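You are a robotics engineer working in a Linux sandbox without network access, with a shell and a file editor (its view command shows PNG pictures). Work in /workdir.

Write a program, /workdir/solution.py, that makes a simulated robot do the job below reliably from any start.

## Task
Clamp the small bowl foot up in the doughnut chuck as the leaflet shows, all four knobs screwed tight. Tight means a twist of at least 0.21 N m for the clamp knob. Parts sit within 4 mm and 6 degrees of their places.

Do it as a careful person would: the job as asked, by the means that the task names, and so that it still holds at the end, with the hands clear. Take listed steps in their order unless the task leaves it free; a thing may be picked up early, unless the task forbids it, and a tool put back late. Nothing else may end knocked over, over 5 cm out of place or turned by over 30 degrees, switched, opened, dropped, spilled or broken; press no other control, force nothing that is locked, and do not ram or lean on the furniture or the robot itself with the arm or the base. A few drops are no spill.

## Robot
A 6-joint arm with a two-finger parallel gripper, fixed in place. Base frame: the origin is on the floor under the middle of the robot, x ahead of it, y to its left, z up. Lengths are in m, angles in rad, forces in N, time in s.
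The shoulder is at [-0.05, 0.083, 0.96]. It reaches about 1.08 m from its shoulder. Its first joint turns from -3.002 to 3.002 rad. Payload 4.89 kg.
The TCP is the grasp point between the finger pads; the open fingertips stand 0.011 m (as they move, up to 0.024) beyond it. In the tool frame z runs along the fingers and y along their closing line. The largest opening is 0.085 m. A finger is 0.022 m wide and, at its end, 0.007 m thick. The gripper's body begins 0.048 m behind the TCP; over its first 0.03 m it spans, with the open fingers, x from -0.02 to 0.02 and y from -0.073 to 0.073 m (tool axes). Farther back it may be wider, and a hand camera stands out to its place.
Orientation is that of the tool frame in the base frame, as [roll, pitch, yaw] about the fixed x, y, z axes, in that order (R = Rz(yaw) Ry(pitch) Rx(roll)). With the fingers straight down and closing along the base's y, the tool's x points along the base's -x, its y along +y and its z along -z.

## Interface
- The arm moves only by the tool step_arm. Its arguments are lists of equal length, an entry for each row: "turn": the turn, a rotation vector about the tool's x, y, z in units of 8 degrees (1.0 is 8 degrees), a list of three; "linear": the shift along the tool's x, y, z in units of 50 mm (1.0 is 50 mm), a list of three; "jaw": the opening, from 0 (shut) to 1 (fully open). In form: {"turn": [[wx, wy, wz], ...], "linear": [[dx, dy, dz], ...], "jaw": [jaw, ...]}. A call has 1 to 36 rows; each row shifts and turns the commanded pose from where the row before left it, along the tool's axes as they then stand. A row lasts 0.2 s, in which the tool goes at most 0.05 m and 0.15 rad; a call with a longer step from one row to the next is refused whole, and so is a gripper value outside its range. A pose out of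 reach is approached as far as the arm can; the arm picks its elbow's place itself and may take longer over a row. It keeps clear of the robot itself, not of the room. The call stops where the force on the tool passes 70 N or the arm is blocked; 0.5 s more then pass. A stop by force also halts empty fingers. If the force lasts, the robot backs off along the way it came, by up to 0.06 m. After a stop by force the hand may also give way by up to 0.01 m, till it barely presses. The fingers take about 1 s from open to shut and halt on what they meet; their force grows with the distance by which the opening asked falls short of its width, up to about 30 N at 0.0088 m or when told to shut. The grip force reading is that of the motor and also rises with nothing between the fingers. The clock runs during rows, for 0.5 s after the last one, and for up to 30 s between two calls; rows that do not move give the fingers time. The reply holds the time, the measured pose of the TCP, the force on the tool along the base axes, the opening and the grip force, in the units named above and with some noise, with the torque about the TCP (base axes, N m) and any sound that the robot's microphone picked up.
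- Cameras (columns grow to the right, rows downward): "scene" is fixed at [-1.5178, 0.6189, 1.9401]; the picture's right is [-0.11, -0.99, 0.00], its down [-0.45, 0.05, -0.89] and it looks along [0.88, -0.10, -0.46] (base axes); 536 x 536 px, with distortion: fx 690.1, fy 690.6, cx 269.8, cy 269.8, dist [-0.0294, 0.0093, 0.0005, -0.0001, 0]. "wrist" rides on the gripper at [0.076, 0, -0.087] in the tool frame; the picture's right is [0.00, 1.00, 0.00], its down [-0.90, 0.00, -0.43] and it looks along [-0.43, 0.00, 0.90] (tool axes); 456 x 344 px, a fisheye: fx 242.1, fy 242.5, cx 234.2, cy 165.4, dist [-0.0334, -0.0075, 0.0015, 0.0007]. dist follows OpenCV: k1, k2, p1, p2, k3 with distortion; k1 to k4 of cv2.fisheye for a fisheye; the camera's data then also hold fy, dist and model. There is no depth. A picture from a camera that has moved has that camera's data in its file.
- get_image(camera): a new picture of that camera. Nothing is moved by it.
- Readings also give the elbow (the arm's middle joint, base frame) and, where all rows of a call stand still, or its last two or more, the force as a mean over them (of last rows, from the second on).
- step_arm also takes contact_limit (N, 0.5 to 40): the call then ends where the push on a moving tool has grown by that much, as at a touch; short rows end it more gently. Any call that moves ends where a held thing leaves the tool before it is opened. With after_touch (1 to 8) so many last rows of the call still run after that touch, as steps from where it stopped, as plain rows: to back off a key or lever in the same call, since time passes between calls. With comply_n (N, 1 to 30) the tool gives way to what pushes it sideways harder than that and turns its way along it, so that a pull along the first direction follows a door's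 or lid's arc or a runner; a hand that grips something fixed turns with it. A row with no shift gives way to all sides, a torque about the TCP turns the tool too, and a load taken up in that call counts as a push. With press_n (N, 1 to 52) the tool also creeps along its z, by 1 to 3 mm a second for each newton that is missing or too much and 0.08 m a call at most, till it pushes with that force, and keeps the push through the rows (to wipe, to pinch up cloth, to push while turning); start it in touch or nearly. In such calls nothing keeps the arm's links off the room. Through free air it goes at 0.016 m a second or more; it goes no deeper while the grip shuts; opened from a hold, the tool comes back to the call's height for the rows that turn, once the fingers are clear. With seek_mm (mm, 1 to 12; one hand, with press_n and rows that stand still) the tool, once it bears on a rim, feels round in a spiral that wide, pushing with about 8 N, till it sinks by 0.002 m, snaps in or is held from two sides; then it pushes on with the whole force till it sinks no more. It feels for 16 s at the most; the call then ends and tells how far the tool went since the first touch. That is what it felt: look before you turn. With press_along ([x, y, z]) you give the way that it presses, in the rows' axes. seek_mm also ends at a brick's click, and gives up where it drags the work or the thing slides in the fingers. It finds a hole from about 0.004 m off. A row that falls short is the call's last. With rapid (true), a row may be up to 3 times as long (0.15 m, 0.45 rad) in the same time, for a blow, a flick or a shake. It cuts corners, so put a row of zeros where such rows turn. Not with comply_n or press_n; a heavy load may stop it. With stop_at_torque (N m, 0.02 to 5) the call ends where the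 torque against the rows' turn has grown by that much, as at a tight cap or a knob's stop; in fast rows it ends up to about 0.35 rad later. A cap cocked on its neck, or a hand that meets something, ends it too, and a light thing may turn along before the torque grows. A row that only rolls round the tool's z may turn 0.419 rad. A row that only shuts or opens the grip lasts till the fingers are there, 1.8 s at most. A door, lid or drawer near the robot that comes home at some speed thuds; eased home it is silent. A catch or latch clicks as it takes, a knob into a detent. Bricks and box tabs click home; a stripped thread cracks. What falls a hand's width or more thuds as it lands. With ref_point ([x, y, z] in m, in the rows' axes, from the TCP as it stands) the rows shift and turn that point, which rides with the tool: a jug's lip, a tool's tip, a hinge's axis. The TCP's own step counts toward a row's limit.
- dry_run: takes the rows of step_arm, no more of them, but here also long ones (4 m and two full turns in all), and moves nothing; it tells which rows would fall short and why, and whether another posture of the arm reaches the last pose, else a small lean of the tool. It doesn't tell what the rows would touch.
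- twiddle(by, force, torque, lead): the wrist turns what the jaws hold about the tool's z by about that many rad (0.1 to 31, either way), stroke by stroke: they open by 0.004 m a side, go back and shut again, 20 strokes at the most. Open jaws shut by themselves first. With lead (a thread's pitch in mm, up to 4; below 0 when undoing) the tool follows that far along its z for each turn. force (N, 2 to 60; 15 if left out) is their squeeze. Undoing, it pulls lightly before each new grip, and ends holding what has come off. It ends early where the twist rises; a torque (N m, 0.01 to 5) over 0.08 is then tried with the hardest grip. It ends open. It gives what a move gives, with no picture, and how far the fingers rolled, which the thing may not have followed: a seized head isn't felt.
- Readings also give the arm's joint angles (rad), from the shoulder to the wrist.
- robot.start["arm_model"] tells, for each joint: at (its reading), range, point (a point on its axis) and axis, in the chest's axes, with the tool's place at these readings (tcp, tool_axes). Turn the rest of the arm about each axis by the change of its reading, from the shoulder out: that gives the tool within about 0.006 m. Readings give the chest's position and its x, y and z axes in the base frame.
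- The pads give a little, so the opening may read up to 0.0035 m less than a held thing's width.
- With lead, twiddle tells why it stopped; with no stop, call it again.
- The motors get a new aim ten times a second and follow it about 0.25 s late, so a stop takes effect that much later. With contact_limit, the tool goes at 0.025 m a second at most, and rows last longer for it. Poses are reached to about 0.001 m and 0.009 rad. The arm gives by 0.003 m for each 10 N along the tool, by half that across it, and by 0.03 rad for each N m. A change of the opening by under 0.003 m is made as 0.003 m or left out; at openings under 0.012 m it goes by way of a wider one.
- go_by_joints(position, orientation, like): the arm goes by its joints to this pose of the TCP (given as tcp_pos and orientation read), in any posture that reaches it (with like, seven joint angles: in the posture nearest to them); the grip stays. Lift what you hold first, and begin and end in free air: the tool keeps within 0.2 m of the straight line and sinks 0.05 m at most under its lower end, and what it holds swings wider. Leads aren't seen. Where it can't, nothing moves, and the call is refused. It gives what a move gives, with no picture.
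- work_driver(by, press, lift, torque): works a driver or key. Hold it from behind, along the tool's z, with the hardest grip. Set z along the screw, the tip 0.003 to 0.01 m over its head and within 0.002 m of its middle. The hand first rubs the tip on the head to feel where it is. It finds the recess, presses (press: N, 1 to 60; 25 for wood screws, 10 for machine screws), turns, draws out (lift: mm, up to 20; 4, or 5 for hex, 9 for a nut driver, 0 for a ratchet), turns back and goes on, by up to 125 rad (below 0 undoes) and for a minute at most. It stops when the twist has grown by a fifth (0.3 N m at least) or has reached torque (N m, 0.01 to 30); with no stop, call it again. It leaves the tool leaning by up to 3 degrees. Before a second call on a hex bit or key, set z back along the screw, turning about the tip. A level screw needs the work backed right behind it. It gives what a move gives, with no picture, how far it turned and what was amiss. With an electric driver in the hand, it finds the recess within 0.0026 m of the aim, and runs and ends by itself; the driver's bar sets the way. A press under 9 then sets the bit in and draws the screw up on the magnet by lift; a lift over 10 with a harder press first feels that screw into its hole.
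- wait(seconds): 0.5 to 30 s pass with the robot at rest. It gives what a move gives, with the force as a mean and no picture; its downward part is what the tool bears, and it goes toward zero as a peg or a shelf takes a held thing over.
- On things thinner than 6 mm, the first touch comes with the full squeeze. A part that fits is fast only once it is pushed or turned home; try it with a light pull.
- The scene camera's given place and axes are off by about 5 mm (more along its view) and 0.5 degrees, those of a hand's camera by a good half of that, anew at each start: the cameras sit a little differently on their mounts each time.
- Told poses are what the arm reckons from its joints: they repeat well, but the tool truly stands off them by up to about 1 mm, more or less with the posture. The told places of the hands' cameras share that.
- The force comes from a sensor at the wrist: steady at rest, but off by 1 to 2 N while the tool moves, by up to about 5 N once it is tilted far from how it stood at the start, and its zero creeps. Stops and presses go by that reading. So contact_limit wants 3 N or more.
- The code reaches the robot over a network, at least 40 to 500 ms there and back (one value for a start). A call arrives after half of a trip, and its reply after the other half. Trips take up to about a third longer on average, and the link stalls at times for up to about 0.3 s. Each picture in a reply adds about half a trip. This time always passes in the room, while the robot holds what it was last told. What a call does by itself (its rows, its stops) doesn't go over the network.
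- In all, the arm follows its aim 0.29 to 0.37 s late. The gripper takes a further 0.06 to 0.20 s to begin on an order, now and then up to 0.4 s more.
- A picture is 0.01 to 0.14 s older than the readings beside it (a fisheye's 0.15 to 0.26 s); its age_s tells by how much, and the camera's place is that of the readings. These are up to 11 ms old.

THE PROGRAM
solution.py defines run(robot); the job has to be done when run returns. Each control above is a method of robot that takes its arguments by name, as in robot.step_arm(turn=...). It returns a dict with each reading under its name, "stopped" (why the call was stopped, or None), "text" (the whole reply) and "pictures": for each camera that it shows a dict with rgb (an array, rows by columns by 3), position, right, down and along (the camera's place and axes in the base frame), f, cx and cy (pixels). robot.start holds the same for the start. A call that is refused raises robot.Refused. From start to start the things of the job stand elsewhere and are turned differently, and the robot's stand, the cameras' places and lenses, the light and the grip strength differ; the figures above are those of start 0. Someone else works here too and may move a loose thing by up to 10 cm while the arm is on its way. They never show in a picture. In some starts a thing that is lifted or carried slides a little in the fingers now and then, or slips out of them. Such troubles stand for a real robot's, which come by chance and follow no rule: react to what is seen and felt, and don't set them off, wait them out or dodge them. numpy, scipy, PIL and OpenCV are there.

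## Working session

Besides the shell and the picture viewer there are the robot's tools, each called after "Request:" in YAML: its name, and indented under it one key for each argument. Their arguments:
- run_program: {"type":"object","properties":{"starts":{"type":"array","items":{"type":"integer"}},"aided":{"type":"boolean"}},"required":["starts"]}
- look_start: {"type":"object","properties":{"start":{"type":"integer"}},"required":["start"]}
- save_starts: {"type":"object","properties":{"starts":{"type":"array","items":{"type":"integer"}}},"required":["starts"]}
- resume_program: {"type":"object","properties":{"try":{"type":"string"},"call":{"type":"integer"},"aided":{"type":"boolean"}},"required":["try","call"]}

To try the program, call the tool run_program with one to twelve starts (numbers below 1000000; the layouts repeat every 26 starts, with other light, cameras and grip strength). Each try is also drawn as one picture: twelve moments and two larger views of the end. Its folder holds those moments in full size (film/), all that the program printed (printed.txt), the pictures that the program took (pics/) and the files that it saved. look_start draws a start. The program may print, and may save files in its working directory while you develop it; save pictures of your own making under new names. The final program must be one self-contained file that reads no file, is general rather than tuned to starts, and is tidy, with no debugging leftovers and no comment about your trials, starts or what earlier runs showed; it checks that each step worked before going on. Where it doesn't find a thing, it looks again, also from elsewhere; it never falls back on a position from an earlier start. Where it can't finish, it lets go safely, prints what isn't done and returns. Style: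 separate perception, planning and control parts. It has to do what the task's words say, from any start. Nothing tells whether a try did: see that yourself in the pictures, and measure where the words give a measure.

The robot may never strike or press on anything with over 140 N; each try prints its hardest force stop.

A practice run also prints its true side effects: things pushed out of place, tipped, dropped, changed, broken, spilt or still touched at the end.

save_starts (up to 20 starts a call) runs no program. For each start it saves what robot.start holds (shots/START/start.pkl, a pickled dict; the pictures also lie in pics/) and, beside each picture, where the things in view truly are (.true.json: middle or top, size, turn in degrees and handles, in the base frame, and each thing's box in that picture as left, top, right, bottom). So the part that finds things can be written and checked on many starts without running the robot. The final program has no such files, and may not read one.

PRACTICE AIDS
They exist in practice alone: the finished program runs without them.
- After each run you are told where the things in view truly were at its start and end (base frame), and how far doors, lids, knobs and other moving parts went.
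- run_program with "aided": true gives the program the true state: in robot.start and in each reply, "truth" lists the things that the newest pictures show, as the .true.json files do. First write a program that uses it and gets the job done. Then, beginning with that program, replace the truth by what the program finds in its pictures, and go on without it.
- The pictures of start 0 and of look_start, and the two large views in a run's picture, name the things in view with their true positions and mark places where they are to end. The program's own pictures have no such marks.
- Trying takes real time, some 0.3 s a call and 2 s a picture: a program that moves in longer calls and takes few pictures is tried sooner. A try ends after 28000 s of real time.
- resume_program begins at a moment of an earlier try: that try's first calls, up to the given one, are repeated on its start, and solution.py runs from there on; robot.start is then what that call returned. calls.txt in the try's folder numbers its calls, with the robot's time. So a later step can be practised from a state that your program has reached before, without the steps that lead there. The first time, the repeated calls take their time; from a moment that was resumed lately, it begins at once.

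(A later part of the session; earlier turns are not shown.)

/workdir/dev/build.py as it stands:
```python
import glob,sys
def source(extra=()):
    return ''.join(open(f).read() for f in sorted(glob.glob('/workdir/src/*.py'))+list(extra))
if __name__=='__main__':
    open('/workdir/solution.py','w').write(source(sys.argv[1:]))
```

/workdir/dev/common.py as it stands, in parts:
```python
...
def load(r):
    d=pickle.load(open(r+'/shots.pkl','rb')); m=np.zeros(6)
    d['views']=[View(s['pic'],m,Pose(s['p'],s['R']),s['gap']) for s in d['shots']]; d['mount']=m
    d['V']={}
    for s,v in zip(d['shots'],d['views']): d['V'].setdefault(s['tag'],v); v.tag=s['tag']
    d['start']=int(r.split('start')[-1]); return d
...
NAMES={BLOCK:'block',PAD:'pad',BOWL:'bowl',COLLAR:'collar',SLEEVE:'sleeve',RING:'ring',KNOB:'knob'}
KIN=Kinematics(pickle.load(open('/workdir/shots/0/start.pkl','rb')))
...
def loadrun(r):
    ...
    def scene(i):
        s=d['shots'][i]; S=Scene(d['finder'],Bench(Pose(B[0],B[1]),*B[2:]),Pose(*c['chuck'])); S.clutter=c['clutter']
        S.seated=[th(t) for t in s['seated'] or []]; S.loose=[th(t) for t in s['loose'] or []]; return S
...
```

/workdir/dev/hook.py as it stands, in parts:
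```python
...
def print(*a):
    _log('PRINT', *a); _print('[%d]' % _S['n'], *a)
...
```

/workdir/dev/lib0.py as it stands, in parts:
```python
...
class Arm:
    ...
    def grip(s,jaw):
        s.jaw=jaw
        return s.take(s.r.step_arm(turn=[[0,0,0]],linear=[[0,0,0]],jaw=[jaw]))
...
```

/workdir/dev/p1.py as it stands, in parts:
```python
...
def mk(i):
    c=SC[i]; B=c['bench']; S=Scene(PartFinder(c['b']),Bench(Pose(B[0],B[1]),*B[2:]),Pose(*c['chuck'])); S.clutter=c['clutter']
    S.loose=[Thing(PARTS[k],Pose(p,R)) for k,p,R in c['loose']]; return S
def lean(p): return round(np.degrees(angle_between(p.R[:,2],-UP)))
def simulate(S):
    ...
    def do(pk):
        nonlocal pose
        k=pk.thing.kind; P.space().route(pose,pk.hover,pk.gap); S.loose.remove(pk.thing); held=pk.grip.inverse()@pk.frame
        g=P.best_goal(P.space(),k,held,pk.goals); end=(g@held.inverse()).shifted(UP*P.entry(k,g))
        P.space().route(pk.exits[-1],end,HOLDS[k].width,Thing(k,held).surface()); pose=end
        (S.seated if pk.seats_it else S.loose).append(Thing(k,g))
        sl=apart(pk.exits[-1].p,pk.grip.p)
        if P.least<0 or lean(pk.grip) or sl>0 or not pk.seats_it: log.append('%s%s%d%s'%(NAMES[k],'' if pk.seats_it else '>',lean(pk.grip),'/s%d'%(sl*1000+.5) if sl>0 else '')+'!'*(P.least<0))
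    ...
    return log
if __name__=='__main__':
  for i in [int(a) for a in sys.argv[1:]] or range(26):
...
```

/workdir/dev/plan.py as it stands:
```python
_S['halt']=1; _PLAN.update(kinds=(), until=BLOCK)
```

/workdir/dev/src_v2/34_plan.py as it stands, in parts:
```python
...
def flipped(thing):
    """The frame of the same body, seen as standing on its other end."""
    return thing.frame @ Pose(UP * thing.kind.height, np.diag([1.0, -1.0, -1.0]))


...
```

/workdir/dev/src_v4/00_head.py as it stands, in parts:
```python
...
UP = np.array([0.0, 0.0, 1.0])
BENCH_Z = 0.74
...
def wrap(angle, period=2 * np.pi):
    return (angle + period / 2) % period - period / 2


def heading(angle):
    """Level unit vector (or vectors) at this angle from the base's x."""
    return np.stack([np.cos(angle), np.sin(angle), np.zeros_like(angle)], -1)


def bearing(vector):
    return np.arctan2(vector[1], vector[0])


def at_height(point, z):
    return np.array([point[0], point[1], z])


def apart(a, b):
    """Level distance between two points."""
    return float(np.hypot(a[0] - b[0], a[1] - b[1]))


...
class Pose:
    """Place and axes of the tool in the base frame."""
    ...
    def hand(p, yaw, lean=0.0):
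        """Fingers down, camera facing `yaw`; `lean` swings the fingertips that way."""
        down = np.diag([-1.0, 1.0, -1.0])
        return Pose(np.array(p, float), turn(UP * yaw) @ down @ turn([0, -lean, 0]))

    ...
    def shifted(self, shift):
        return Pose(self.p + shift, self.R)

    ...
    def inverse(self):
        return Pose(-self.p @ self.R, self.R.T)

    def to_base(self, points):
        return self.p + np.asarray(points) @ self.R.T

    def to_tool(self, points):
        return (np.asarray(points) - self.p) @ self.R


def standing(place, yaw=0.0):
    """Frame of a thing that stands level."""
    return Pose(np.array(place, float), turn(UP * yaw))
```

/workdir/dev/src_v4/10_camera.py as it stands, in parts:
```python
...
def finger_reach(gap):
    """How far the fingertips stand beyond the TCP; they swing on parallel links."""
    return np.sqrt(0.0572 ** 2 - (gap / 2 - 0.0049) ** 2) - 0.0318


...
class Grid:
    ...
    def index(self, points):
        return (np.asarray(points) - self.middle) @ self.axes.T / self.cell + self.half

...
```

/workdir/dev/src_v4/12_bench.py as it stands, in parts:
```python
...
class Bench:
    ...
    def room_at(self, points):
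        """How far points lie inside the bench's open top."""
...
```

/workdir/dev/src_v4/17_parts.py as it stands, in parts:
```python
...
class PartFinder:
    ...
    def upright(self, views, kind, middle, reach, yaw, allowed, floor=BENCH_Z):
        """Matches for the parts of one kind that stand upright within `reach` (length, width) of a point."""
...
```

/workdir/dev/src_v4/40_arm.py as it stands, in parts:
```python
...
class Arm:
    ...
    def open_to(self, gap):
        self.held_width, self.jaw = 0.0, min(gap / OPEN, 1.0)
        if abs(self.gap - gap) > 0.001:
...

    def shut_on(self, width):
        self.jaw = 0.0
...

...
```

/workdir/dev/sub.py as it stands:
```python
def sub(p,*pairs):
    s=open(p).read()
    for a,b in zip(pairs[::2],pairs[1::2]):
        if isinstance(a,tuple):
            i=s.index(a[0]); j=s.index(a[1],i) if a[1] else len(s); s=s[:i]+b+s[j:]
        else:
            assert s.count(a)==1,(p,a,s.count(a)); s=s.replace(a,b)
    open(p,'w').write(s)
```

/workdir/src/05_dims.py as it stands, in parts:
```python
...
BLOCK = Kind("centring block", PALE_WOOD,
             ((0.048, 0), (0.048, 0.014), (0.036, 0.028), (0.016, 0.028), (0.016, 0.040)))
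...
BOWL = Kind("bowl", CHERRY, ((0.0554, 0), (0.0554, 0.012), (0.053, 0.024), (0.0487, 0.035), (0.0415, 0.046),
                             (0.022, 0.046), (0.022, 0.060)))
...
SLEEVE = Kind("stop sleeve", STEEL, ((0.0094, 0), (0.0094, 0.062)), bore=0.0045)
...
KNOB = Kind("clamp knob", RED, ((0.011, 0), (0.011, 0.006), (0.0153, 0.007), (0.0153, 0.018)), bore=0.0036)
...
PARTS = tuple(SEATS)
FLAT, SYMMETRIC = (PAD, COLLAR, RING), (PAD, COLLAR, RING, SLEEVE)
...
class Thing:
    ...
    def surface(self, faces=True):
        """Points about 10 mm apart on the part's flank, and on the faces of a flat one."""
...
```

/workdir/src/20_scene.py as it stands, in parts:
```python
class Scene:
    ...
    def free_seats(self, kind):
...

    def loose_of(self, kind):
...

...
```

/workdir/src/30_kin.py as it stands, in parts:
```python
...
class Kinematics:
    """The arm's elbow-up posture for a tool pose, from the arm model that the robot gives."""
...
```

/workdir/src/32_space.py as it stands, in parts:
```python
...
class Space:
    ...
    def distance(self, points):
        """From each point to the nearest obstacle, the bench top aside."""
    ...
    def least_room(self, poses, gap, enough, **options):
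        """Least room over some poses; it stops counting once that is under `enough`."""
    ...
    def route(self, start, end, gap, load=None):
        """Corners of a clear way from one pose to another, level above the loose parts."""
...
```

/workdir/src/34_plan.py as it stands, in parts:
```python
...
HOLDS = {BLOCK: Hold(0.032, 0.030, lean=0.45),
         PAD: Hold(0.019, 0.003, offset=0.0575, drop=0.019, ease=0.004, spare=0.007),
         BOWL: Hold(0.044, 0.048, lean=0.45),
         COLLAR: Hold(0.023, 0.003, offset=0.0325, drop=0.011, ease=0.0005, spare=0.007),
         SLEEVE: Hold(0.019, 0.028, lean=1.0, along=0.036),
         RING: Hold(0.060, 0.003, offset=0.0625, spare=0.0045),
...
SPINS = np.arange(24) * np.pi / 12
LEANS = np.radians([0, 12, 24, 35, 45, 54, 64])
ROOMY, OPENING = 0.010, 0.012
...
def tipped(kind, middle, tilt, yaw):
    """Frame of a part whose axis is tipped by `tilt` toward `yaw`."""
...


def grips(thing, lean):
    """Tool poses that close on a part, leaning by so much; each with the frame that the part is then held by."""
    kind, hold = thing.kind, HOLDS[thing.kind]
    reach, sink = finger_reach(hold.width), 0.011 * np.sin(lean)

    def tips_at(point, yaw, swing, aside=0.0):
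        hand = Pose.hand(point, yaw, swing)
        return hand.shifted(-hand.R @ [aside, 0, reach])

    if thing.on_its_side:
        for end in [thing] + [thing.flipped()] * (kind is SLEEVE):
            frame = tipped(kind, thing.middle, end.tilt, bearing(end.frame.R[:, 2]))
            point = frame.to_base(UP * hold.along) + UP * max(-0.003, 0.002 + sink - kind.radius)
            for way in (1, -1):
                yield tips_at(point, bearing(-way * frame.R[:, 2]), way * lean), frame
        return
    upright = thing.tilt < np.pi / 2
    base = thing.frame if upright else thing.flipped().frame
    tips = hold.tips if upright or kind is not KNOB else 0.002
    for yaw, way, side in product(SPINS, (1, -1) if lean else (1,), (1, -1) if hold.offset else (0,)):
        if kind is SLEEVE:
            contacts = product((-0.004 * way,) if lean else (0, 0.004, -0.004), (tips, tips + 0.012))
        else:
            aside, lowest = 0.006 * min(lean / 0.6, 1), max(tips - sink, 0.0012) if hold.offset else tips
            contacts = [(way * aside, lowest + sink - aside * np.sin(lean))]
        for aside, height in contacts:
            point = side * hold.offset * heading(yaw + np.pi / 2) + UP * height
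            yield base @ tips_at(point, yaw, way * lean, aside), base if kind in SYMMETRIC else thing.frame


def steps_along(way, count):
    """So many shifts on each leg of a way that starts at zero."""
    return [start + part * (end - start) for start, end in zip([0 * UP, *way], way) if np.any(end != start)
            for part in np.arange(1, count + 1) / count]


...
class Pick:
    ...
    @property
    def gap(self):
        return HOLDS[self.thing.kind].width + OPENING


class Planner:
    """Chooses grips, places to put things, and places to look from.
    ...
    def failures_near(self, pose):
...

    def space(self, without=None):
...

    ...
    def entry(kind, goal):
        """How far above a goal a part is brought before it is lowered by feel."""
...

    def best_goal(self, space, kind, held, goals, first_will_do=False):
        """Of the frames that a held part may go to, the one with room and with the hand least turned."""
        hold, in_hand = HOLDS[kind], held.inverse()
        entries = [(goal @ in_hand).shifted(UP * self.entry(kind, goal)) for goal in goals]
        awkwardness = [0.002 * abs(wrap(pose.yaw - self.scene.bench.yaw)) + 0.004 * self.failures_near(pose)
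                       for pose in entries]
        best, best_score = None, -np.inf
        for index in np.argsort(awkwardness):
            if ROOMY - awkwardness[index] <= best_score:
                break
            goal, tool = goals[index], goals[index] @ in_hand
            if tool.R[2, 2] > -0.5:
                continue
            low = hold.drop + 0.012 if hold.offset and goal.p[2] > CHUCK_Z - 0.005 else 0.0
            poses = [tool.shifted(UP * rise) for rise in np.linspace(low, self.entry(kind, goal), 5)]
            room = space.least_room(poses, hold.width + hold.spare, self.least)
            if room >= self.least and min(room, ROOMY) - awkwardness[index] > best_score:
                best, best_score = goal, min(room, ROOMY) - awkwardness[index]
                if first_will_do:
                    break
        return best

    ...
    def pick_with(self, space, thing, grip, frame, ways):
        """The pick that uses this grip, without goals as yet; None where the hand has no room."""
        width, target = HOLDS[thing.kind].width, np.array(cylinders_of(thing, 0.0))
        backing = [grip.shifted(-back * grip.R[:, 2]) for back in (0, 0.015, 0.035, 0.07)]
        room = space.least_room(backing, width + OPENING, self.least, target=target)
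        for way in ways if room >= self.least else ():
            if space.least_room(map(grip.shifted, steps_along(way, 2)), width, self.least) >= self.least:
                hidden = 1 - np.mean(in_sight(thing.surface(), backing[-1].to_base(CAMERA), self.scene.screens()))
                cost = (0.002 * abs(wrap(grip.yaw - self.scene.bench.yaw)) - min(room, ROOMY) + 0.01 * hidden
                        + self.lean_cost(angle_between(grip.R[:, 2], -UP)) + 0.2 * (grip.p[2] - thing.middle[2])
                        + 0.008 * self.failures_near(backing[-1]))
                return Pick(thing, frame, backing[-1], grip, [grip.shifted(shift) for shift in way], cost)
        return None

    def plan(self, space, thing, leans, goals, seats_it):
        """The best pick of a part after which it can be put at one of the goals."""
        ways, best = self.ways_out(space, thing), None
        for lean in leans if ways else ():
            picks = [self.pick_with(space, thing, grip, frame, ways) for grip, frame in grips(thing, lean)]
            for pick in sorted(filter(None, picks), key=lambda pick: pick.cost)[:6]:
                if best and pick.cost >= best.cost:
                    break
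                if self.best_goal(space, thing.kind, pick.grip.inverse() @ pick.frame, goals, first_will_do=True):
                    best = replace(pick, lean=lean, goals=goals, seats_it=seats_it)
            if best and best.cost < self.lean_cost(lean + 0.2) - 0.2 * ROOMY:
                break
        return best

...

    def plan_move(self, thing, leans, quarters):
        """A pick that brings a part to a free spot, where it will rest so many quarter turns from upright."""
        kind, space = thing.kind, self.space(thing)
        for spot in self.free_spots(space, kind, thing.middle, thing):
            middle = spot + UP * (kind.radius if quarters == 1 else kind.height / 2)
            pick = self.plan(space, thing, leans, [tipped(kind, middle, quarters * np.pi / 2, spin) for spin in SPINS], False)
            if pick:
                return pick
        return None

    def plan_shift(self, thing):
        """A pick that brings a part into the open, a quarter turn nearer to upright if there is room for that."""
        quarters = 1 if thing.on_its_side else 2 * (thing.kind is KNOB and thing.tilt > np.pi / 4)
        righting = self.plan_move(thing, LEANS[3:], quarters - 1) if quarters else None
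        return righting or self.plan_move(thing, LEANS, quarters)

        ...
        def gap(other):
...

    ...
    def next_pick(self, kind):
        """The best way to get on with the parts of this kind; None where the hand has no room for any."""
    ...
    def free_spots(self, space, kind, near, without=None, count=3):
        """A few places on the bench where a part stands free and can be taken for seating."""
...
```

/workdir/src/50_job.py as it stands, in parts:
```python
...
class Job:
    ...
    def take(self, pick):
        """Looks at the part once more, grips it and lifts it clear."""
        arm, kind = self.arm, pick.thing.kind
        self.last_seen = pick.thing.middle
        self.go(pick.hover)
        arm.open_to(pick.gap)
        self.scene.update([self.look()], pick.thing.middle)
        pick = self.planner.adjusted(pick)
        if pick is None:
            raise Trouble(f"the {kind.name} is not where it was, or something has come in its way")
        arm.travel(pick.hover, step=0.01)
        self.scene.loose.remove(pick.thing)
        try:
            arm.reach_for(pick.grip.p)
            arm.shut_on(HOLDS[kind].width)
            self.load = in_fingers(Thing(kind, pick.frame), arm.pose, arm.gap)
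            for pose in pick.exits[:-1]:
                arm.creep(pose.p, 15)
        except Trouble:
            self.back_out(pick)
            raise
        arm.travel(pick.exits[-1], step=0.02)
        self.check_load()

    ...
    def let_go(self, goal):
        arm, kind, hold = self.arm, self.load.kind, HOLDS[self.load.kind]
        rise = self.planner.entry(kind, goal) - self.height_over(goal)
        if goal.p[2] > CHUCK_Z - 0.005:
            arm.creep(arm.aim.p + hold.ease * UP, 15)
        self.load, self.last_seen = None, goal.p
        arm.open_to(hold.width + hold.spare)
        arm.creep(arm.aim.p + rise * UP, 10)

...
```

```bash
cd /workdir && export OMP_NUM_THREADS=1 OPENBLAS_NUM_THREADS=1 && cat > dev/p3.py <<'EOF'
import sys
ARGS=sys.argv[1:]; sys.argv=sys.argv[:1]
exec(open('/workdir/dev/p1.py').read().split("if __name__")[0])
def finish(S,k,P):
    log=[]; pose=Pose.hand(at_height(S.chuck.p,1.05),S.bench.yaw)
    for n in range(5):
        pk=P.next_pick(k)
        if not pk: return log+['STUCK']
        kk=pk.thing.kind
        P.space().route(pose,pk.hover,pk.gap); S.loose.remove(pk.thing); held=pk.grip.inverse()@pk.frame
        g=P.best_goal(P.space(),kk,held,pk.goals); end=(g@held.inverse()).shifted(UP*P.entry(kk,g))
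        P.space().route(pk.exits[-1],end,HOLDS[kk].width,Thing(kk,held).surface()); pose=end
        log.append('%s%s%d(%d)%s'%(NAMES[kk],'' if pk.seats_it else '>',lean(pk.grip),np.degrees(Thing(kk,g).tilt),'!'*(P.least<0)+'!'*(P.least<-.003)))
        if pk.seats_it: return log
        S.loose.append(Thing(kk,g))
    return log+['LOOP']
if ARGS[0]=='run':
    d=loadrun(ARGS[1]); S=d['sc'](int(ARGS[2])); k=[k for k in PARTS if ARGS[3] in k.name][-1]
    S.loose=[t for t in S.loose if t.kind is not k or not t.stands_on_bench]
    print(finish(S,k,Planner(Kinematics(d['model']),S)))
else:
  k=[k for k in PARTS if ARGS[0] in k.name][-1]
  for seed in range(int(ARGS[1]),int(ARGS[2])):
    rng=np.random.default_rng(seed); S=mk(seed%26); P=Planner(KIN,S)
    for o in PARTS[:PARTS.index(k)]:
        S.seated+=[Thing(o,standing(s)) for s in S.free_seats(o)]
    homes=[t.middle for t in S.loose_of(k)]
    S.loose=[t for t in S.loose if PARTS.index(t.kind)>PARTS.index(k)]
    for s in S.free_seats(k)[:3]: S.seated.append(Thing(k,standing(s)))
    while 1:
        a=rng.random(); p=a*homes[rng.integers(4)]+(1-a)*S.chuck.p+rng.normal(size=3)*.04
        q=1 if k is SLEEVE else rng.integers(1,3)
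        t=Thing(k,tipped(k,at_height(p,BENCH_Z+(k.radius if q==1 else k.height/2)),q*np.pi/2,rng.uniform(0,6.28)))
        if P.space().distance(t.surface()).min()>0 and S.bench.room_at(t.middle)>0.01: break
    S.loose.append(t); t0=time.time()
    try: log=finish(S,k,P)
    except Trouble as e: log=['TROUBLE',str(e)]
    print(seed,np.round(S.bench.frame.to_tool(t.middle)[:2],3),'r %.3f'%apart(t.middle,S.chuck.p),'q',q,'dir %d'%np.degrees(wrap(bearing(t.frame.R[:,2])-S.bench.yaw)),'%.0fs'%(time.time()-t0),' '.join(log),flush=True)
EOF
python3 dev/p3.py run 029_start149 72 sleeve; (timeout 500 python3 dev/p3.py sleeve 0 40 > /tmp/a.txt 2>&1 &  timeout 500 python3 dev/p3.py knob 0 40 > /tmp/b.txt 2>&1; wait); cat /tmp/a.txt /tmp/b.txt
```

```text
['sleeve>0(89)', 'sleeve35(0)']
0 [ 0.047 -0.194] r 0.200 q 1 dir -76 0s sleeve35(0)
1 [ 0.005 -0.182] r 0.183 q 1 dir 107 4s sleeve>0(89) sleeve35(0)
2 [-0.116 -0.13 ] r 0.174 q 1 dir -143 0s sleeve35(0)
3 [-0.074 -0.191] r 0.205 q 1 dir 95 4s sleeve>0(89) sleeve35(0)
4 [ 0.217 -0.244] r 0.326 q 1 dir 90 17s STUCK
5 [-0.101 -0.242] r 0.262 q 1 dir 92 0s sleeve35(0)
6 [ 0.076 -0.229] r 0.241 q 1 dir -42 0s sleeve45(0)
7 [ 0.031 -0.211] r 0.214 q 1 dir -90 4s sleeve>0(89) sleeve35(0)
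8 [-0.09  -0.083] r 0.122 q 1 dir 96 15s sleeve35(0)!!
9 [ 0.026 -0.054] r 0.060 q 1 dir 14 16s STUCK
10 [-0.017 -0.311] r 0.312 q 1 dir 94 0s sleeve45(0)
11 [ 0.    -0.117] r 0.117 q 1 dir -74 4s sleeve>12(89) sleeve35(0)
12 [ 0.027 -0.079] r 0.083 q 1 dir 38 16s STUCK
13 [-0.073 -0.331] r 0.339 q 1 dir -64 0s sleeve35(0)
14 [-0.051 -0.241] r 0.247 q 1 dir 152 0s sleeve35(0)
15 [-0.082 -0.097] r 0.128 q 1 dir 6 0s sleeve35(0)
16 [-0.056 -0.247] r 0.253 q 1 dir 21 0s sleeve35(0)
17 [-0.159 -0.033] r 0.162 q 1 dir 93 0s sleeve35(0)
18 [-0.032 -0.178] r 0.181 q 1 dir 158 0s sleeve35(0)
19 [ 0.056 -0.143] r 0.154 q 1 dir -146 0s sleeve35(0)
20 [-0.003 -0.078] r 0.078 q 1 dir -84 16s STUCK
21 [-0.072 -0.178] r 0.192 q 1 dir -52 0s sleeve35(0)
22 [-0.072 -0.288] r 0.296 q 1 dir 173 0s sleeve35(0)
23 [-0.084 -0.235] r 0.249 q 1 dir -98 0s sleeve35(0)
24 [-0.014 -0.085] r 0.087 q 1 dir 159 15s STUCK
25 [-0.08 -0.09] r 0.121 q 1 dir 24 0s sleeve35(0)
26 [ 0.097 -0.127] r 0.159 q 1 dir 152 4s sleeve>0(89) sleeve35(0)
27 [-0.12  -0.227] r 0.256 q 1 dir -120 0s sleeve35(0)
28 [-0.133 -0.248] r 0.282 q 1 dir 72 0s sleeve35(0)
29 [ 0.049 -0.114] r 0.124 q 1 dir -121 4s sleeve35(0)
30 [ 0.014 -0.153] r 0.154 q 1 dir 174 4s sleeve>0(89) sleeve35(0)
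31 [-0.118 -0.289] r 0.312 q 1 dir -30 0s sleeve35(0)
32 [ 0.036 -0.285] r 0.287 q 1 dir 68 0s sleeve35(0)
33 [-0.022 -0.161] r 0.162 q 1 dir 84 4s sleeve>0(89) sleeve35(0)
34 [ 0.086 -0.06 ] r 0.105 q 1 dir -120 16s STUCK
35 [-0.025 -0.112] r 0.114 q 1 dir 103 4s sleeve>24(89) sleeve35(0)
36 [ 0.033 -0.191] r 0.194 q 1 dir 163 0s sleeve45(0)
37 [-0.058 -0.21 ] r 0.218 q 1 dir -153 0s sleeve35(0)
38 [-0.026 -0.056] r 0.061 q 1 dir -30 15s STUCK
39 [-0.082 -0.076] r 0.112 q 1 dir -120 0s sleeve35(0)
0 [-0.051  0.12 ] r 0.131 q 1 dir -76 9s knob>0(89)!! knob>0(89) knob>0(89) knob>0(89) knob>0(89) LOOP
1 [-0.031  0.245] r 0.247 q 2 dir 107 6s knob>54(89) knob>0(89) knob>0(89) knob>0(89) knob>0(89) LOOP
2 [-0.126 -0.043] r 0.133 q 1 dir -143 1s knob>35(0) knob0(0)
3 [0.047 0.279] r 0.283 q 1 dir 140 1s knob>35(0) knob0(0)
4 [0.082 0.319] r 0.330 q 2 dir 90 8s knob>0(180) knob>64(89) knob>0(89) knob>0(89) knob>0(89) LOOP
5 [-0.113  0.201] r 0.230 q 2 dir 92 2s knob>64(89) knob>35(0) knob0(0)
6 [-0.144  0.21 ] r 0.254 q 1 dir 73 1s knob>35(0) knob0(0)
7 [-0.113 -0.02 ] r 0.114 q 2 dir -90 11s knob>24(180) knob>0(180) knob>0(180) knob>0(180) knob>0(180) LOOP
8 [-0.1    0.018] r 0.102 q 2 dir 96 6s knob>35(180) knob>54(89) knob>0(89) knob>0(89) knob>0(89) LOOP
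9 [-0.008 -0.169] r 0.169 q 1 dir 14 6s knob>0(89) knob>0(89) knob>0(89) knob>0(89) knob>0(89) LOOP
10 [-0.171 -0.094] r 0.195 q 1 dir 94 1s knob>35(0) knob0(0)
11 [0.073 0.059] r 0.094 q 1 dir 18 4s STUCK
12 [0.033 0.091] r 0.096 q 2 dir 38 9s knob>35(180) knob>35(89) knob>0(89) knob>0(89) knob>0(89) LOOP
13 [-0.082  0.208] r 0.224 q 2 dir -64 15s knob>0(180) knob>0(180) knob>0(180) knob>0(180) knob>0(180) LOOP
14 [-0.131  0.041] r 0.137 q 2 dir -21 13s knob>12(180) knob>0(180) knob>0(180) knob>0(180) knob>0(180) LOOP
15 [-0.132  0.24 ] r 0.273 q 2 dir 6 14s knob>0(180) knob>0(180) knob>0(180) knob>0(180) knob>0(180) LOOP
16 [ 0.12  -0.036] r 0.125 q 1 dir -37 4s STUCK
17 [-0.053  0.199] r 0.206 q 2 dir 172 3s knob>35(89) knob>0(89) knob>35(0) knob0(0)
18 [-0.074  0.026] r 0.078 q 2 dir 158 11s knob>54(89)!! knob>0(89) knob>0(89) knob>0(89) knob>0(89) LOOP
19 [-0.061  0.061] r 0.086 q 2 dir -146 6s knob>54(180) knob>54(89) knob>0(89) knob>0(89) knob>0(89) LOOP
20 [-0.065  0.01 ] r 0.065 q 2 dir 142 7s STUCK
21 [-0.116  0.328] r 0.348 q 2 dir -52 6s knob>54(89) knob>0(89) knob>0(89) knob>0(89) knob>0(89) LOOP
22 [-0.092  0.07 ] r 0.116 q 1 dir -50 9s knob>0(89)!! knob>0(89) knob>0(89) knob>0(89) knob>0(89) LOOP
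23 [-0.164 -0.062] r 0.176 q 2 dir -98 11s knob>0(180) knob>0(180) knob>0(180) knob>0(180) knob>0(180) LOOP
24 [-0.063  0.143] r 0.156 q 1 dir 159 1s knob>35(0) knob0(0)
25 [-0.077  0.004] r 0.077 q 1 dir 24 4s STUCK
26 [0.022 0.116] r 0.118 q 1 dir 152 4s knob>54(0)!! knob0(0)
27 [-0.114  0.146] r 0.185 q 1 dir -120 1s knob>35(0) knob0(0)
28 [-0.166  0.035] r 0.170 q 2 dir 72 5s knob>54(89) knob>0(89) knob>0(89) knob>0(89) knob>0(89) LOOP
29 [-0.056 -0.064] r 0.086 q 1 dir 177 4s STUCK
30 [-0.029  0.108] r 0.112 q 1 dir -92 5s STUCK
31 [-0.106  0.238] r 0.261 q 1 dir -30 1s knob>35(0) knob0(0)
32 [-0.089  0.146] r 0.171 q 2 dir 9 14s knob>0(180) knob>0(180) knob>0(180) knob>0(180) knob>0(180) LOOP
33 [-0.048  0.235] r 0.240 q 2 dir 84 6s knob>54(89) knob>0(89) knob>0(89) knob>0(89) knob>0(89) LOOP
34 [ 0.086 -0.059] r 0.104 q 2 dir -120 6s STUCK
35 [-0.096  0.17 ] r 0.196 q 2 dir 103 6s knob>54(89) knob>0(89) knob>0(89) knob>0(89) knob>0(89) LOOP
36 [-0.109 -0.065] r 0.127 q 2 dir -167 8s knob>35(89) knob>0(89) knob>0(89) knob>0(89) knob>0(89) LOOP
37 [-0.112 -0.073] r 0.133 q 2 dir -153 13s knob>12(180) knob>0(180) knob>0(180) knob>0(180) knob>0(180) LOOP
38 [-0.043  0.117] r 0.124 q 1 dir -30 5s STUCK
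39 [-0.105 -0.013] r 0.106 q 2 dir -120 7s knob>64(89) knob>0(89) knob>0(89) knob>0(89) knob>0(89) LOOP
```

```bash
cd /workdir && export OMP_NUM_THREADS=1 OPENBLAS_NUM_THREADS=1 && cat > dev/p4.py <<'EOF'
import sys
ARGS=sys.argv[1:]; sys.argv=sys.argv[:1]
exec(open('/workdir/dev/p1.py').read().split("if __name__")[0])
k=KNOB
for seed in map(int,ARGS):
    S=mk(seed%26); P=Planner(KIN,S)
    for o in PARTS[:PARTS.index(k)]:
        S.seated+=[Thing(o,standing(s)) for s in S.free_seats(o)]
    home=S.loose_of(k)[0].middle
    S.loose=[]
    sp=P.space()
    print('bench yaw %.0f chuck'%np.degrees(S.bench.yaw),S.chuck.p,np.round(S.bench.cards,2).tolist())
    for spot in P.free_spots(sp,k,home):
        s=''
        for spin in SPINS:
            t=Thing(k,tipped(k,spot+UP*k.radius,np.pi/2,S.bench.yaw+spin))
            pk=P.plan(sp,t,LEANS[3:],[standing(spot,a) for a in SPINS],False)
            s+='%3s'%(lean(pk.grip) if pk else '-')
        t=Thing(k,tipped(k,spot+UP*k.height/2,np.pi,0))
        s2=''
        for spin in SPINS:
            pk=P.plan(sp,t,LEANS[3:],[tipped(k,spot+UP*k.radius,np.pi/2,S.bench.yaw+spin)],False)
            s2+='%3s'%(lean(pk.grip) if pk else '-')
        print(np.round(S.bench.frame.to_tool(spot)[:2],2),'%.2f'%np.linalg.norm(spot-KIN.shoulder),'\n ',s,'\n ',s2,flush=True)
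EOF
(timeout 500 python3 dev/p4.py 1 13 > /tmp/a.txt 2>&1 &  timeout 500 python3 dev/p4.py 9 5 > /tmp/b.txt 2>&1; wait); cat /tmp/a.txt /tmp/b.txt
```

```text
bench yaw 45 chuck [0.6542 0.4465 0.7957] [[0.14, -0.17, 0.26], [0.14, 0.63, 0.96]]
[-0.1   0.28] 0.69 
    -  - 35 35 35 35 35 35 35 35 35 35 35 35 35 35 35 35 35 35 35 35 35 35 
    -  -  -  -  -  -  -  -  -  -  -  -  -  -  -  -  -  -  -  -  -  -  -  -
[-0.1   0.34] 0.71 
    -  - 35 35 35 35 35 35 35 35 35 35 35 35 35 35 35 35 35 35 35 35 35 35 
   54 54 54 54 54 54 54 54 54 54 54 54  -  - 54 54 54 54 54 54 54 54 54 54
[-0.1   0.22] 0.68 
   45 35 35 35 35 35 35 35 35 35 35 35 35 35 35 35 35 35 35  -  -  - 35 35 
    -  -  -  -  -  -  -  -  -  -  -  -  -  -  -  -  -  -  -  -  -  -  -  -
bench yaw 45 chuck [0.6223 0.4117 0.7958] [[0.14, -0.1, 0.33], [0.15, 0.63, 0.96]]
[-0.1   0.14] 0.62 
    -  - 35 35 35 35 35 35 35 35 35 35 35 35 35 35  -  -  -  -  -  -  -  - 
    -  -  -  -  -  -  -  -  -  -  -  -  -  -  -  -  -  -  -  -  -  -  -  -
[-0.06  0.16] 0.67 
    - 35 35 35 35 35 35 35 35 35 35 35 35 35 35  -  -  -  -  -  -  -  -  - 
    -  -  -  -  -  -  -  -  -  -  -  -  -  -  -  -  -  -  -  -  -  -  -  -
[-0.1  0.2] 0.63 
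   45 35 35 35 35 35 35 35 35 35 35 35 35 35 35 35 35 35  -  -  -  - 35 45 
    -  -  -  -  -  -  -  -  -  -  -  -  -  -  -  -  -  -  -  -  -  -  -  -
bench yaw -45 chuck [ 0.5168 -0.5853  0.796 ] [[0.14, -0.17, 0.26], [0.14, 0.63, 0.97]]
[-0.1   0.16] 0.67 
   45 35 35 35 35 35 35 35 35 35 35 35 35 35 35 35 35  -  -  -  -  -  -  - 
   54 54 54 54 54 54 64  -  -  -  -  -  - 54 54 54 54 54 54 54 54 54 54 54
[-0.11  0.22] 0.68 
   45 35 35 35 35 35 35 35 35 35 35 35 35 35 35 35 35 35 35  -  -  - 35 35 
    -  -  -  -  -  -  -  -  -  -  -  -  -  -  -  -  -  -  -  -  -  -  -  -
[-0.06  0.2 ] 0.72 
    - 35 35 35 35 35 35 35 35 35 35 35 35 35 35 35  -  -  -  -  -  -  -  - 
    -  -  -  -  -  -  -  -  -  -  -  -  -  -  -  -  -  -  -  -  -  -  -  -
bench yaw 45 chuck [0.693  0.3416 0.796 ] [[0.14, -0.16, 0.27], [0.15, 0.63, 0.96]]
[-0.1   0.22] 0.62 
   45 35 35 35 35 35 35 35 35 35 35 35 35 35 35 35 35 35 35  -  -  - 35 45 
    -  -  -  -  -  -  -  -  -  -  -  -  -  -  -  -  -  -  -  -  -  -  -  -
[-0.1   0.29] 0.63 
   45 35 35 35 35 35 35 35 35 35 35 35 35 35 35 35 35 35 35 35 35 35 35 45 
    -  -  -  -  -  -  -  -  -  -  -  -  -  -  -  -  -  -  -  -  -  -  -  -
[-0.11  0.16] 0.62 
   35 35 35 35 35 35 35 35 35 35 35 35 35 35 35 35 35  -  -  -  -  -  -  - 
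    -  -  -  -  -  -  -  -  -  -  -  -  -  -  -  -  -  -  -  -  -  -  -  -
```

```bash
cd /workdir && export OMP_NUM_THREADS=1 OPENBLAS_NUM_THREADS=1 && cat > /tmp/e.py <<'EOF'
exec(open('dev/sub.py').read())
sub('src/34_plan.py',
("def grips(thing, lean):", "def steps_along"),
'''def grip_width(kind, held):
    """Gap between the fingers on a part that has this frame in the tool's."""
    return kind.height if abs(held.R[1, 2]) > 0.7 else HOLDS[kind].width


def tips_at(point, width, yaw, lean, aside=0.0):
    """Tool pose with the fingertips, `aside` from their middle, at a point."""
    hand = Pose.hand(point, yaw, lean)
    return hand.shifted(-hand.R @ [aside, 0, finger_reach(width)])


def grips_lying(thing, lean):
    """A part on its side is gripped across its axis or by its two ends."""
    kind, hold = thing.kind, HOLDS[thing.kind]
    depth = UP * max(-0.003, 0.002 + 0.011 * np.sin(lean) - kind.radius)
    frames = [tipped(kind, thing.middle, end.tilt, bearing(end.frame.R[:, 2]))
              for end in [thing] + [thing.flipped()] * (kind is SLEEVE)]
    for way in (1, -1):
        for frame in frames:
            yield tips_at(frame.to_base(UP * hold.along) + depth, hold.width, bearing(-way * frame.R[:, 2]), way * lean), frame
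        for side in (1, -1) if abs(np.cos(thing.tilt)) < 0.1 else ():
            yield tips_at(thing.middle + depth, kind.height, bearing(side * frames[0].R[:, 1]), way * lean), frames[0]


def grips_standing(thing, lean):
    """A part on either end is gripped across its axis, or by its wall if it is a ring."""
    kind, hold, sink = thing.kind, HOLDS[thing.kind], 0.011 * np.sin(lean)
    base = thing.frame if thing.tilt < np.pi / 2 else thing.flipped().frame
    on_its_head = thing.tilt >= np.pi / 2 and kind not in SYMMETRIC
    tips = 0.002 if on_its_head else hold.tips
    for yaw, way, side in product(SPINS, (1, -1) if lean else (1,), (1, -1) if hold.offset else (0,)):
        frame = base @ tipped(kind, UP * kind.height / 2, np.pi, yaw + np.pi * (way > 0)) if on_its_head else base
        if kind is SLEEVE:
            contacts = product((-0.004 * way,) if lean else (0, 0.004, -0.004), (tips, tips + 0.012))
        else:
            aside, lowest = 0.006 * min(lean / 0.6, 1), max(tips - sink, 0.0012) if hold.offset else tips
            contacts = [(way * aside, lowest + sink - aside * np.sin(lean))]
        for aside, height in contacts:
            point = side * hold.offset * heading(yaw + np.pi / 2) + UP * height
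            yield base @ tips_at(point, hold.width, yaw, way * lean, aside), frame


def grips(thing, lean):
    """Tool poses that close on a part, leaning by so much; each with the frame that the part is then held by."""
    if thing.kind in (BLOCK, BOWL) and thing.tilt > np.pi / 3:
        return ()
    return grips_lying(thing, lean) if thing.on_its_side else grips_standing(thing, lean)


''',
"""    def gap(self):
        return HOLDS[self.thing.kind].width + OPENING""",
"""    def width(self):
        return grip_width(self.thing.kind, self.grip.inverse() @ self.frame)""",
"space.least_room(poses, hold.width + hold.spare, self.least)", "space.least_room(poses, grip_width(kind, held) + hold.spare, self.least)",
"width, target = HOLDS[thing.kind].width, np", "width, target = grip_width(thing.kind, grip.inverse() @ frame), np",
"key=lambda pick: pick.cost)[:6]", "key=lambda pick: pick.cost)[:8]",
("    def plan_move(", "    def plan_shift"),
'''    def plan_move(self, thing, leans, quarters):
        """A pick that brings a part to a free spot, where it will rest so many quarter turns from upright.

        On its side it is laid with its top toward the open front, from where the hand can lean in to stand it up.
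        """
        kind, space = thing.kind, self.space(thing)
        yaws = self.scene.bench.yaw + SPINS[7:17] if quarters == 1 else SPINS
        for spot in self.free_spots(space, kind, thing.middle, thing):
            middle = spot + UP * (kind.radius if quarters == 1 else kind.height / 2)
            pick = self.plan(space, thing, leans, [tipped(kind, middle, quarters * np.pi / 2, yaw) for yaw in yaws], False)
            if pick:
                return pick
        return None

''')
s=open('src/50_job.py').read()
s=s.replace("pick.gap","pick.width + OPENING")
open('src/50_job.py','w').write(s)
sub('src/50_job.py',"arm.shut_on(HOLDS[kind].width)","arm.shut_on(pick.width)",
"""        self.load, self.last_seen = None, goal.p
        arm.open_to(hold.width + hold.spare)""",
"""        gap, self.load, self.last_seen = grip_width(kind, self.load.frame) + hold.spare, None, goal.p
        arm.open_to(gap)""")
for f in ('dev/p1.py','dev/p3.py'):
    s=open(f).read().replace('pk.gap','pk.width+OPENING').replace('HOLDS[kk].width','pk.width').replace('HOLDS[k].width','pk.width'); open(f,'w').write(s)
sub('dev/p3.py',"lean(pk.grip),np.degrees","lean(pk.grip)+1000*(pk.width==kk.height),np.degrees")
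EOF
python3 /tmp/e.py; (timeout 550 python3 dev/p3.py sleeve 0 40 > /tmp/a.txt 2>&1 &  timeout 550 python3 dev/p3.py knob 0 40 > /tmp/b.txt 2>&1; wait); cat /tmp/a.txt /tmp/b.txt | grep -vE "s sleeve[0-9]+\(0\)$"
```

```text
1 [ 0.005 -0.182] r 0.183 q 1 dir 107 22s sleeve>1000(89) sleeve>1000(89) sleeve>1000(89) sleeve>1000(89) sleeve>1000(89) LOOP
3 [-0.074 -0.191] r 0.205 q 1 dir 95 5s sleeve>1000(89) sleeve35(0)
4 [ 0.217 -0.244] r 0.326 q 1 dir 90 18s STUCK
7 [ 0.031 -0.211] r 0.214 q 1 dir -90 4s sleeve>1000(89) sleeve35(0)
8 [-0.09  -0.083] r 0.122 q 1 dir 96 20s sleeve>1024(89) sleeve>1000(89) sleeve>1000(89) sleeve>1000(89) sleeve>1000(89) LOOP
9 [ 0.026 -0.054] r 0.060 q 1 dir 14 17s STUCK
11 [ 0.    -0.117] r 0.117 q 1 dir -74 4s sleeve>12(89) sleeve35(0)
12 [ 0.027 -0.079] r 0.083 q 1 dir 38 17s STUCK
20 [-0.003 -0.078] r 0.078 q 1 dir -84 16s STUCK
24 [-0.014 -0.085] r 0.087 q 1 dir 159 17s sleeve>1045(89)! sleeve>0(89) sleeve35(0)
26 [ 0.097 -0.127] r 0.159 q 1 dir 152 4s sleeve>0(89) sleeve35(0)
30 [ 0.014 -0.153] r 0.154 q 1 dir 174 21s sleeve>1000(89) sleeve>1000(89) sleeve>1000(89) sleeve>1000(89) sleeve>1000(89) LOOP
33 [-0.022 -0.161] r 0.162 q 1 dir 84 4s sleeve>0(89) sleeve35(0)
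34 [ 0.086 -0.06 ] r 0.105 q 1 dir -120 16s STUCK
35 [-0.025 -0.112] r 0.114 q 1 dir 103 4s sleeve>24(89) sleeve35(0)
38 [-0.026 -0.056] r 0.061 q 1 dir -30 17s STUCK
0 [-0.051  0.12 ] r 0.131 q 1 dir -76 11s knob>0(89)!! knob>1000(89) knob>1000(89) knob>1000(89) knob>1000(89) LOOP
1 [-0.031  0.245] r 0.247 q 2 dir 107 2s knob>35(89) knob>35(0) knob0(0)
2 [-0.126 -0.043] r 0.133 q 1 dir -143 1s knob>35(0) knob0(0)
3 [0.047 0.279] r 0.283 q 1 dir 140 1s knob>35(0) knob0(0)
4 [0.082 0.319] r 0.330 q 2 dir 90 3s knob>45(89) knob>35(0) knob0(0)
5 [-0.113  0.201] r 0.230 q 2 dir 92 2s knob>35(89) knob>35(0) knob0(0)
6 [-0.144  0.21 ] r 0.254 q 1 dir 73 1s knob>35(0) knob0(0)
7 [-0.113 -0.02 ] r 0.114 q 2 dir -90 8s knob>45(89) knob>35(0) knob0(0)
8 [-0.1    0.018] r 0.102 q 2 dir 96 3s knob>35(89) knob>35(0) knob0(0)
9 [-0.008 -0.169] r 0.169 q 1 dir 14 7s knob>0(89) knob>0(89) knob>0(89) knob>0(89) knob>0(89) LOOP
10 [-0.171 -0.094] r 0.195 q 1 dir 94 1s knob>35(0) knob0(0)
11 [0.073 0.059] r 0.094 q 1 dir 18 5s STUCK
12 [0.033 0.091] r 0.096 q 2 dir 38 6s knob>35(89) knob>1000(89) knob>1000(89) knob>1000(89) knob>1000(89) LOOP
13 [-0.082  0.208] r 0.224 q 2 dir -64 2s knob>35(89) knob>35(0) knob0(0)
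14 [-0.131  0.041] r 0.137 q 2 dir -21 2s knob>35(89) knob>35(0) knob0(0)
15 [-0.132  0.24 ] r 0.273 q 2 dir 6 2s knob>35(89) knob>35(0) knob0(0)
16 [ 0.12  -0.036] r 0.125 q 1 dir -37 5s STUCK
17 [-0.053  0.199] r 0.206 q 2 dir 172 6s knob>35(89) knob>1000(89) knob>1000(89) knob>1000(89) knob>1000(89) LOOP
18 [-0.074  0.026] r 0.078 q 2 dir 158 12s knob>54(89)!! knob>1000(89) knob>1000(89) knob>1000(89) knob>1000(89) LOOP
19 [-0.061  0.061] r 0.086 q 2 dir -146 7s knob>54(89) knob>1000(89) knob>1000(89) knob>1000(89) knob>1000(89) LOOP
20 [-0.065  0.01 ] r 0.065 q 2 dir 142 7s STUCK
21 [-0.116  0.328] r 0.348 q 2 dir -52 2s knob>35(89) knob>35(0) knob0(0)
22 [-0.092  0.07 ] r 0.116 q 1 dir -50 7s knob>0(89)!! knob>35(0) knob0(0)
23 [-0.164 -0.062] r 0.176 q 2 dir -98 10s knob>45(89) knob>35(0) knob0(0)
24 [-0.063  0.143] r 0.156 q 1 dir 159 1s knob>35(0) knob0(0)
25 [-0.077  0.004] r 0.077 q 1 dir 24 4s STUCK
26 [0.022 0.116] r 0.118 q 1 dir 152 7s knob>1024(89) knob>1000(89) knob>1000(89) knob>1000(89) knob>1000(89) LOOP
27 [-0.114  0.146] r 0.185 q 1 dir -120 1s knob>35(0) knob0(0)
28 [-0.166  0.035] r 0.170 q 2 dir 72 2s knob>35(89) knob>35(0) knob0(0)
29 [-0.056 -0.064] r 0.086 q 1 dir 177 4s STUCK
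30 [-0.029  0.108] r 0.112 q 1 dir -92 10s knob>1054(89)!! knob>1000(89) knob>1000(89) knob>1000(89) knob>1000(89) LOOP
31 [-0.106  0.238] r 0.261 q 1 dir -30 1s knob>35(0) knob0(0)
32 [-0.089  0.146] r 0.171 q 2 dir 9 1s knob>35(89) knob>35(0) knob0(0)
33 [-0.048  0.235] r 0.240 q 2 dir 84 1s knob>35(89) knob>35(0) knob0(0)
34 [ 0.086 -0.059] r 0.104 q 2 dir -120 6s STUCK
35 [-0.096  0.17 ] r 0.196 q 2 dir 103 1s knob>35(89) knob>35(0) knob0(0)
36 [-0.109 -0.065] r 0.127 q 2 dir -167 5s knob>64(89) knob>35(0) knob0(0)
37 [-0.112 -0.073] r 0.133 q 2 dir -153 15s knob>35(89) knob>35(0) knob0(0)
38 [-0.043  0.117] r 0.124 q 1 dir -30 5s knob>1035(89) knob>35(0) knob0(0)
39 [-0.105 -0.013] r 0.106 q 2 dir -120 5s knob>45(89) knob>35(0) knob0(0)
```

```bash
cd /workdir && export OMP_NUM_THREADS=1 OPENBLAS_NUM_THREADS=1 && cat > /tmp/e.py <<'EOF'
exec(open('dev/sub.py').read())
sub('src/34_plan.py',
("    def plan_move(", "    def plan_shift"),
'''    def rests_at(self, space, kind, spot, quarters):
        """Frames of a part that rests so many quarter turns from upright; on its side only where it can be stood up."""
        if quarters != 1:
            return [tipped(kind, spot + UP * kind.height / 2, quarters * np.pi / 2, spin) for spin in SPINS]
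        frames = [tipped(kind, spot + UP * kind.radius, np.pi / 2, self.scene.bench.yaw + spin) for spin in SPINS[6:19:2]]
        upright = self.rests_at(space, kind, spot, 0)
        return [frame for frame in frames if self.plan(space, Thing(kind, frame), LEANS[3:4], upright, False)]

    def plan_move(self, thing, leans, quarters):
        """A pick that brings a part to a free spot, to rest there so many quarter turns from upright."""
        space = self.space(thing)
        for spot in self.free_spots(space, thing.kind, thing.middle, thing):
            pick = self.plan(space, thing, leans, self.rests_at(space, thing.kind, spot, quarters), False)
            if pick:
                return pick
        return None

''',
"""                        + 0.008 * self.failures_near(backing[-1]))""",
"""                        + 0.008 * self.failures_near(backing[-1]) + 0.008 * (width != HOLDS[thing.kind].width))""")
EOF
python3 /tmp/e.py; (timeout 570 python3 dev/p3.py sleeve 0 36 > /tmp/a.txt 2>&1 &  timeout 570 python3 dev/p3.py knob 0 40 > /tmp/b.txt 2>&1; wait); cat /tmp/a.txt /tmp/b.txt | grep -vE "s sleeve[0-9]+\(0\)$| [12]s knob"
```

```text
1 [ 0.005 -0.182] r 0.183 q 1 dir 107 5s sleeve>0(89) sleeve35(0)
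3 [-0.074 -0.191] r 0.205 q 1 dir 95 5s sleeve>0(89) sleeve35(0)
4 [ 0.217 -0.244] r 0.326 q 1 dir 90 24s STUCK
7 [ 0.031 -0.211] r 0.214 q 1 dir -90 5s sleeve>0(89) sleeve35(0)
8 [-0.09  -0.083] r 0.122 q 1 dir 96 5s sleeve>1024(89) sleeve35(0)
9 [ 0.026 -0.054] r 0.060 q 1 dir 14 23s STUCK
11 [ 0.    -0.117] r 0.117 q 1 dir -74 5s sleeve>12(89) sleeve35(0)
12 [ 0.027 -0.079] r 0.083 q 1 dir 38 23s STUCK
20 [-0.003 -0.078] r 0.078 q 1 dir -84 24s STUCK
24 [-0.014 -0.085] r 0.087 q 1 dir 159 17s sleeve>1045(89)! sleeve35(0)
26 [ 0.097 -0.127] r 0.159 q 1 dir 152 5s sleeve>0(89) sleeve35(0)
30 [ 0.014 -0.153] r 0.154 q 1 dir 174 5s sleeve>0(89) sleeve35(0)
33 [-0.022 -0.161] r 0.162 q 1 dir 84 5s sleeve>0(89) sleeve35(0)
34 [ 0.086 -0.06 ] r 0.105 q 1 dir -120 24s STUCK
35 [-0.025 -0.112] r 0.114 q 1 dir 103 5s sleeve>24(89) sleeve35(0)
0 [-0.051  0.12 ] r 0.131 q 1 dir -76 12s knob>0(89)!! knob>35(0) knob0(0)
7 [-0.113 -0.02 ] r 0.114 q 2 dir -90 8s knob>45(89) knob>35(0) knob0(0)
8 [-0.1    0.018] r 0.102 q 2 dir 96 4s knob>45(89) knob>35(0) knob0(0)
9 [-0.008 -0.169] r 0.169 q 1 dir 14 4s knob>0(89) knob>35(0) knob0(0)
11 [0.073 0.059] r 0.094 q 1 dir 18 11s STUCK
12 [0.033 0.091] r 0.096 q 2 dir 38 4s knob>45(89) knob>35(0) knob0(0)
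14 [-0.131  0.041] r 0.137 q 2 dir -21 9s knob>35(89) knob>35(0) knob0(0)
16 [ 0.12  -0.036] r 0.125 q 1 dir -37 11s STUCK
17 [-0.053  0.199] r 0.206 q 2 dir 172 3s knob>54(89) knob>35(0) knob0(0)
18 [-0.074  0.026] r 0.078 q 2 dir 158 14s knob>54(89)!! knob>35(0) knob0(0)
19 [-0.061  0.061] r 0.086 q 2 dir -146 13s knob>54(89) knob>35(0) knob0(0)
20 [-0.065  0.01 ] r 0.065 q 2 dir 142 14s STUCK
22 [-0.092  0.07 ] r 0.116 q 1 dir -50 12s knob>0(89)!! knob>35(0) knob0(0)
23 [-0.164 -0.062] r 0.176 q 2 dir -98 11s knob>45(89) knob>35(0) knob0(0)
25 [-0.077  0.004] r 0.077 q 1 dir 24 11s STUCK
26 [0.022 0.116] r 0.118 q 1 dir 152 4s knob>1024(89) knob>35(0) knob0(0)
28 [-0.166  0.035] r 0.170 q 2 dir 72 11s knob>35(89) knob>35(0) knob0(0)
29 [-0.056 -0.064] r 0.086 q 1 dir 177 11s STUCK
30 [-0.029  0.108] r 0.112 q 1 dir -92 13s knob>1054(89)!! knob>0(89) knob>35(0) knob0(0)
33 [-0.048  0.235] r 0.240 q 2 dir 84 3s knob>35(89) knob>35(0) knob0(0)
34 [ 0.086 -0.059] r 0.104 q 2 dir -120 13s STUCK
36 [-0.109 -0.065] r 0.127 q 2 dir -167 4s knob>64(89) knob>35(0) knob0(0)
37 [-0.112 -0.073] r 0.133 q 2 dir -153 15s knob>35(89) knob>35(0) knob0(0)
38 [-0.043  0.117] r 0.124 q 1 dir -30 6s knob>1035(89) knob>35(0) knob0(0)
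39 [-0.105 -0.013] r 0.106 q 2 dir -120 5s knob>45(89) knob>35(0) knob0(0)
```

```bash
cd /workdir && echo "_PLAN.update(kinds=(KNOB,), p=0.6, lo=0.0, hi=0.97, until=None)" > dev/plan.py && python3 dev/build.py dev/hook.py dev/drop.py dev/plan.py && python3 -c "import ast;ast.parse(open('solution.py').read())"
```

```text
(no output)
```

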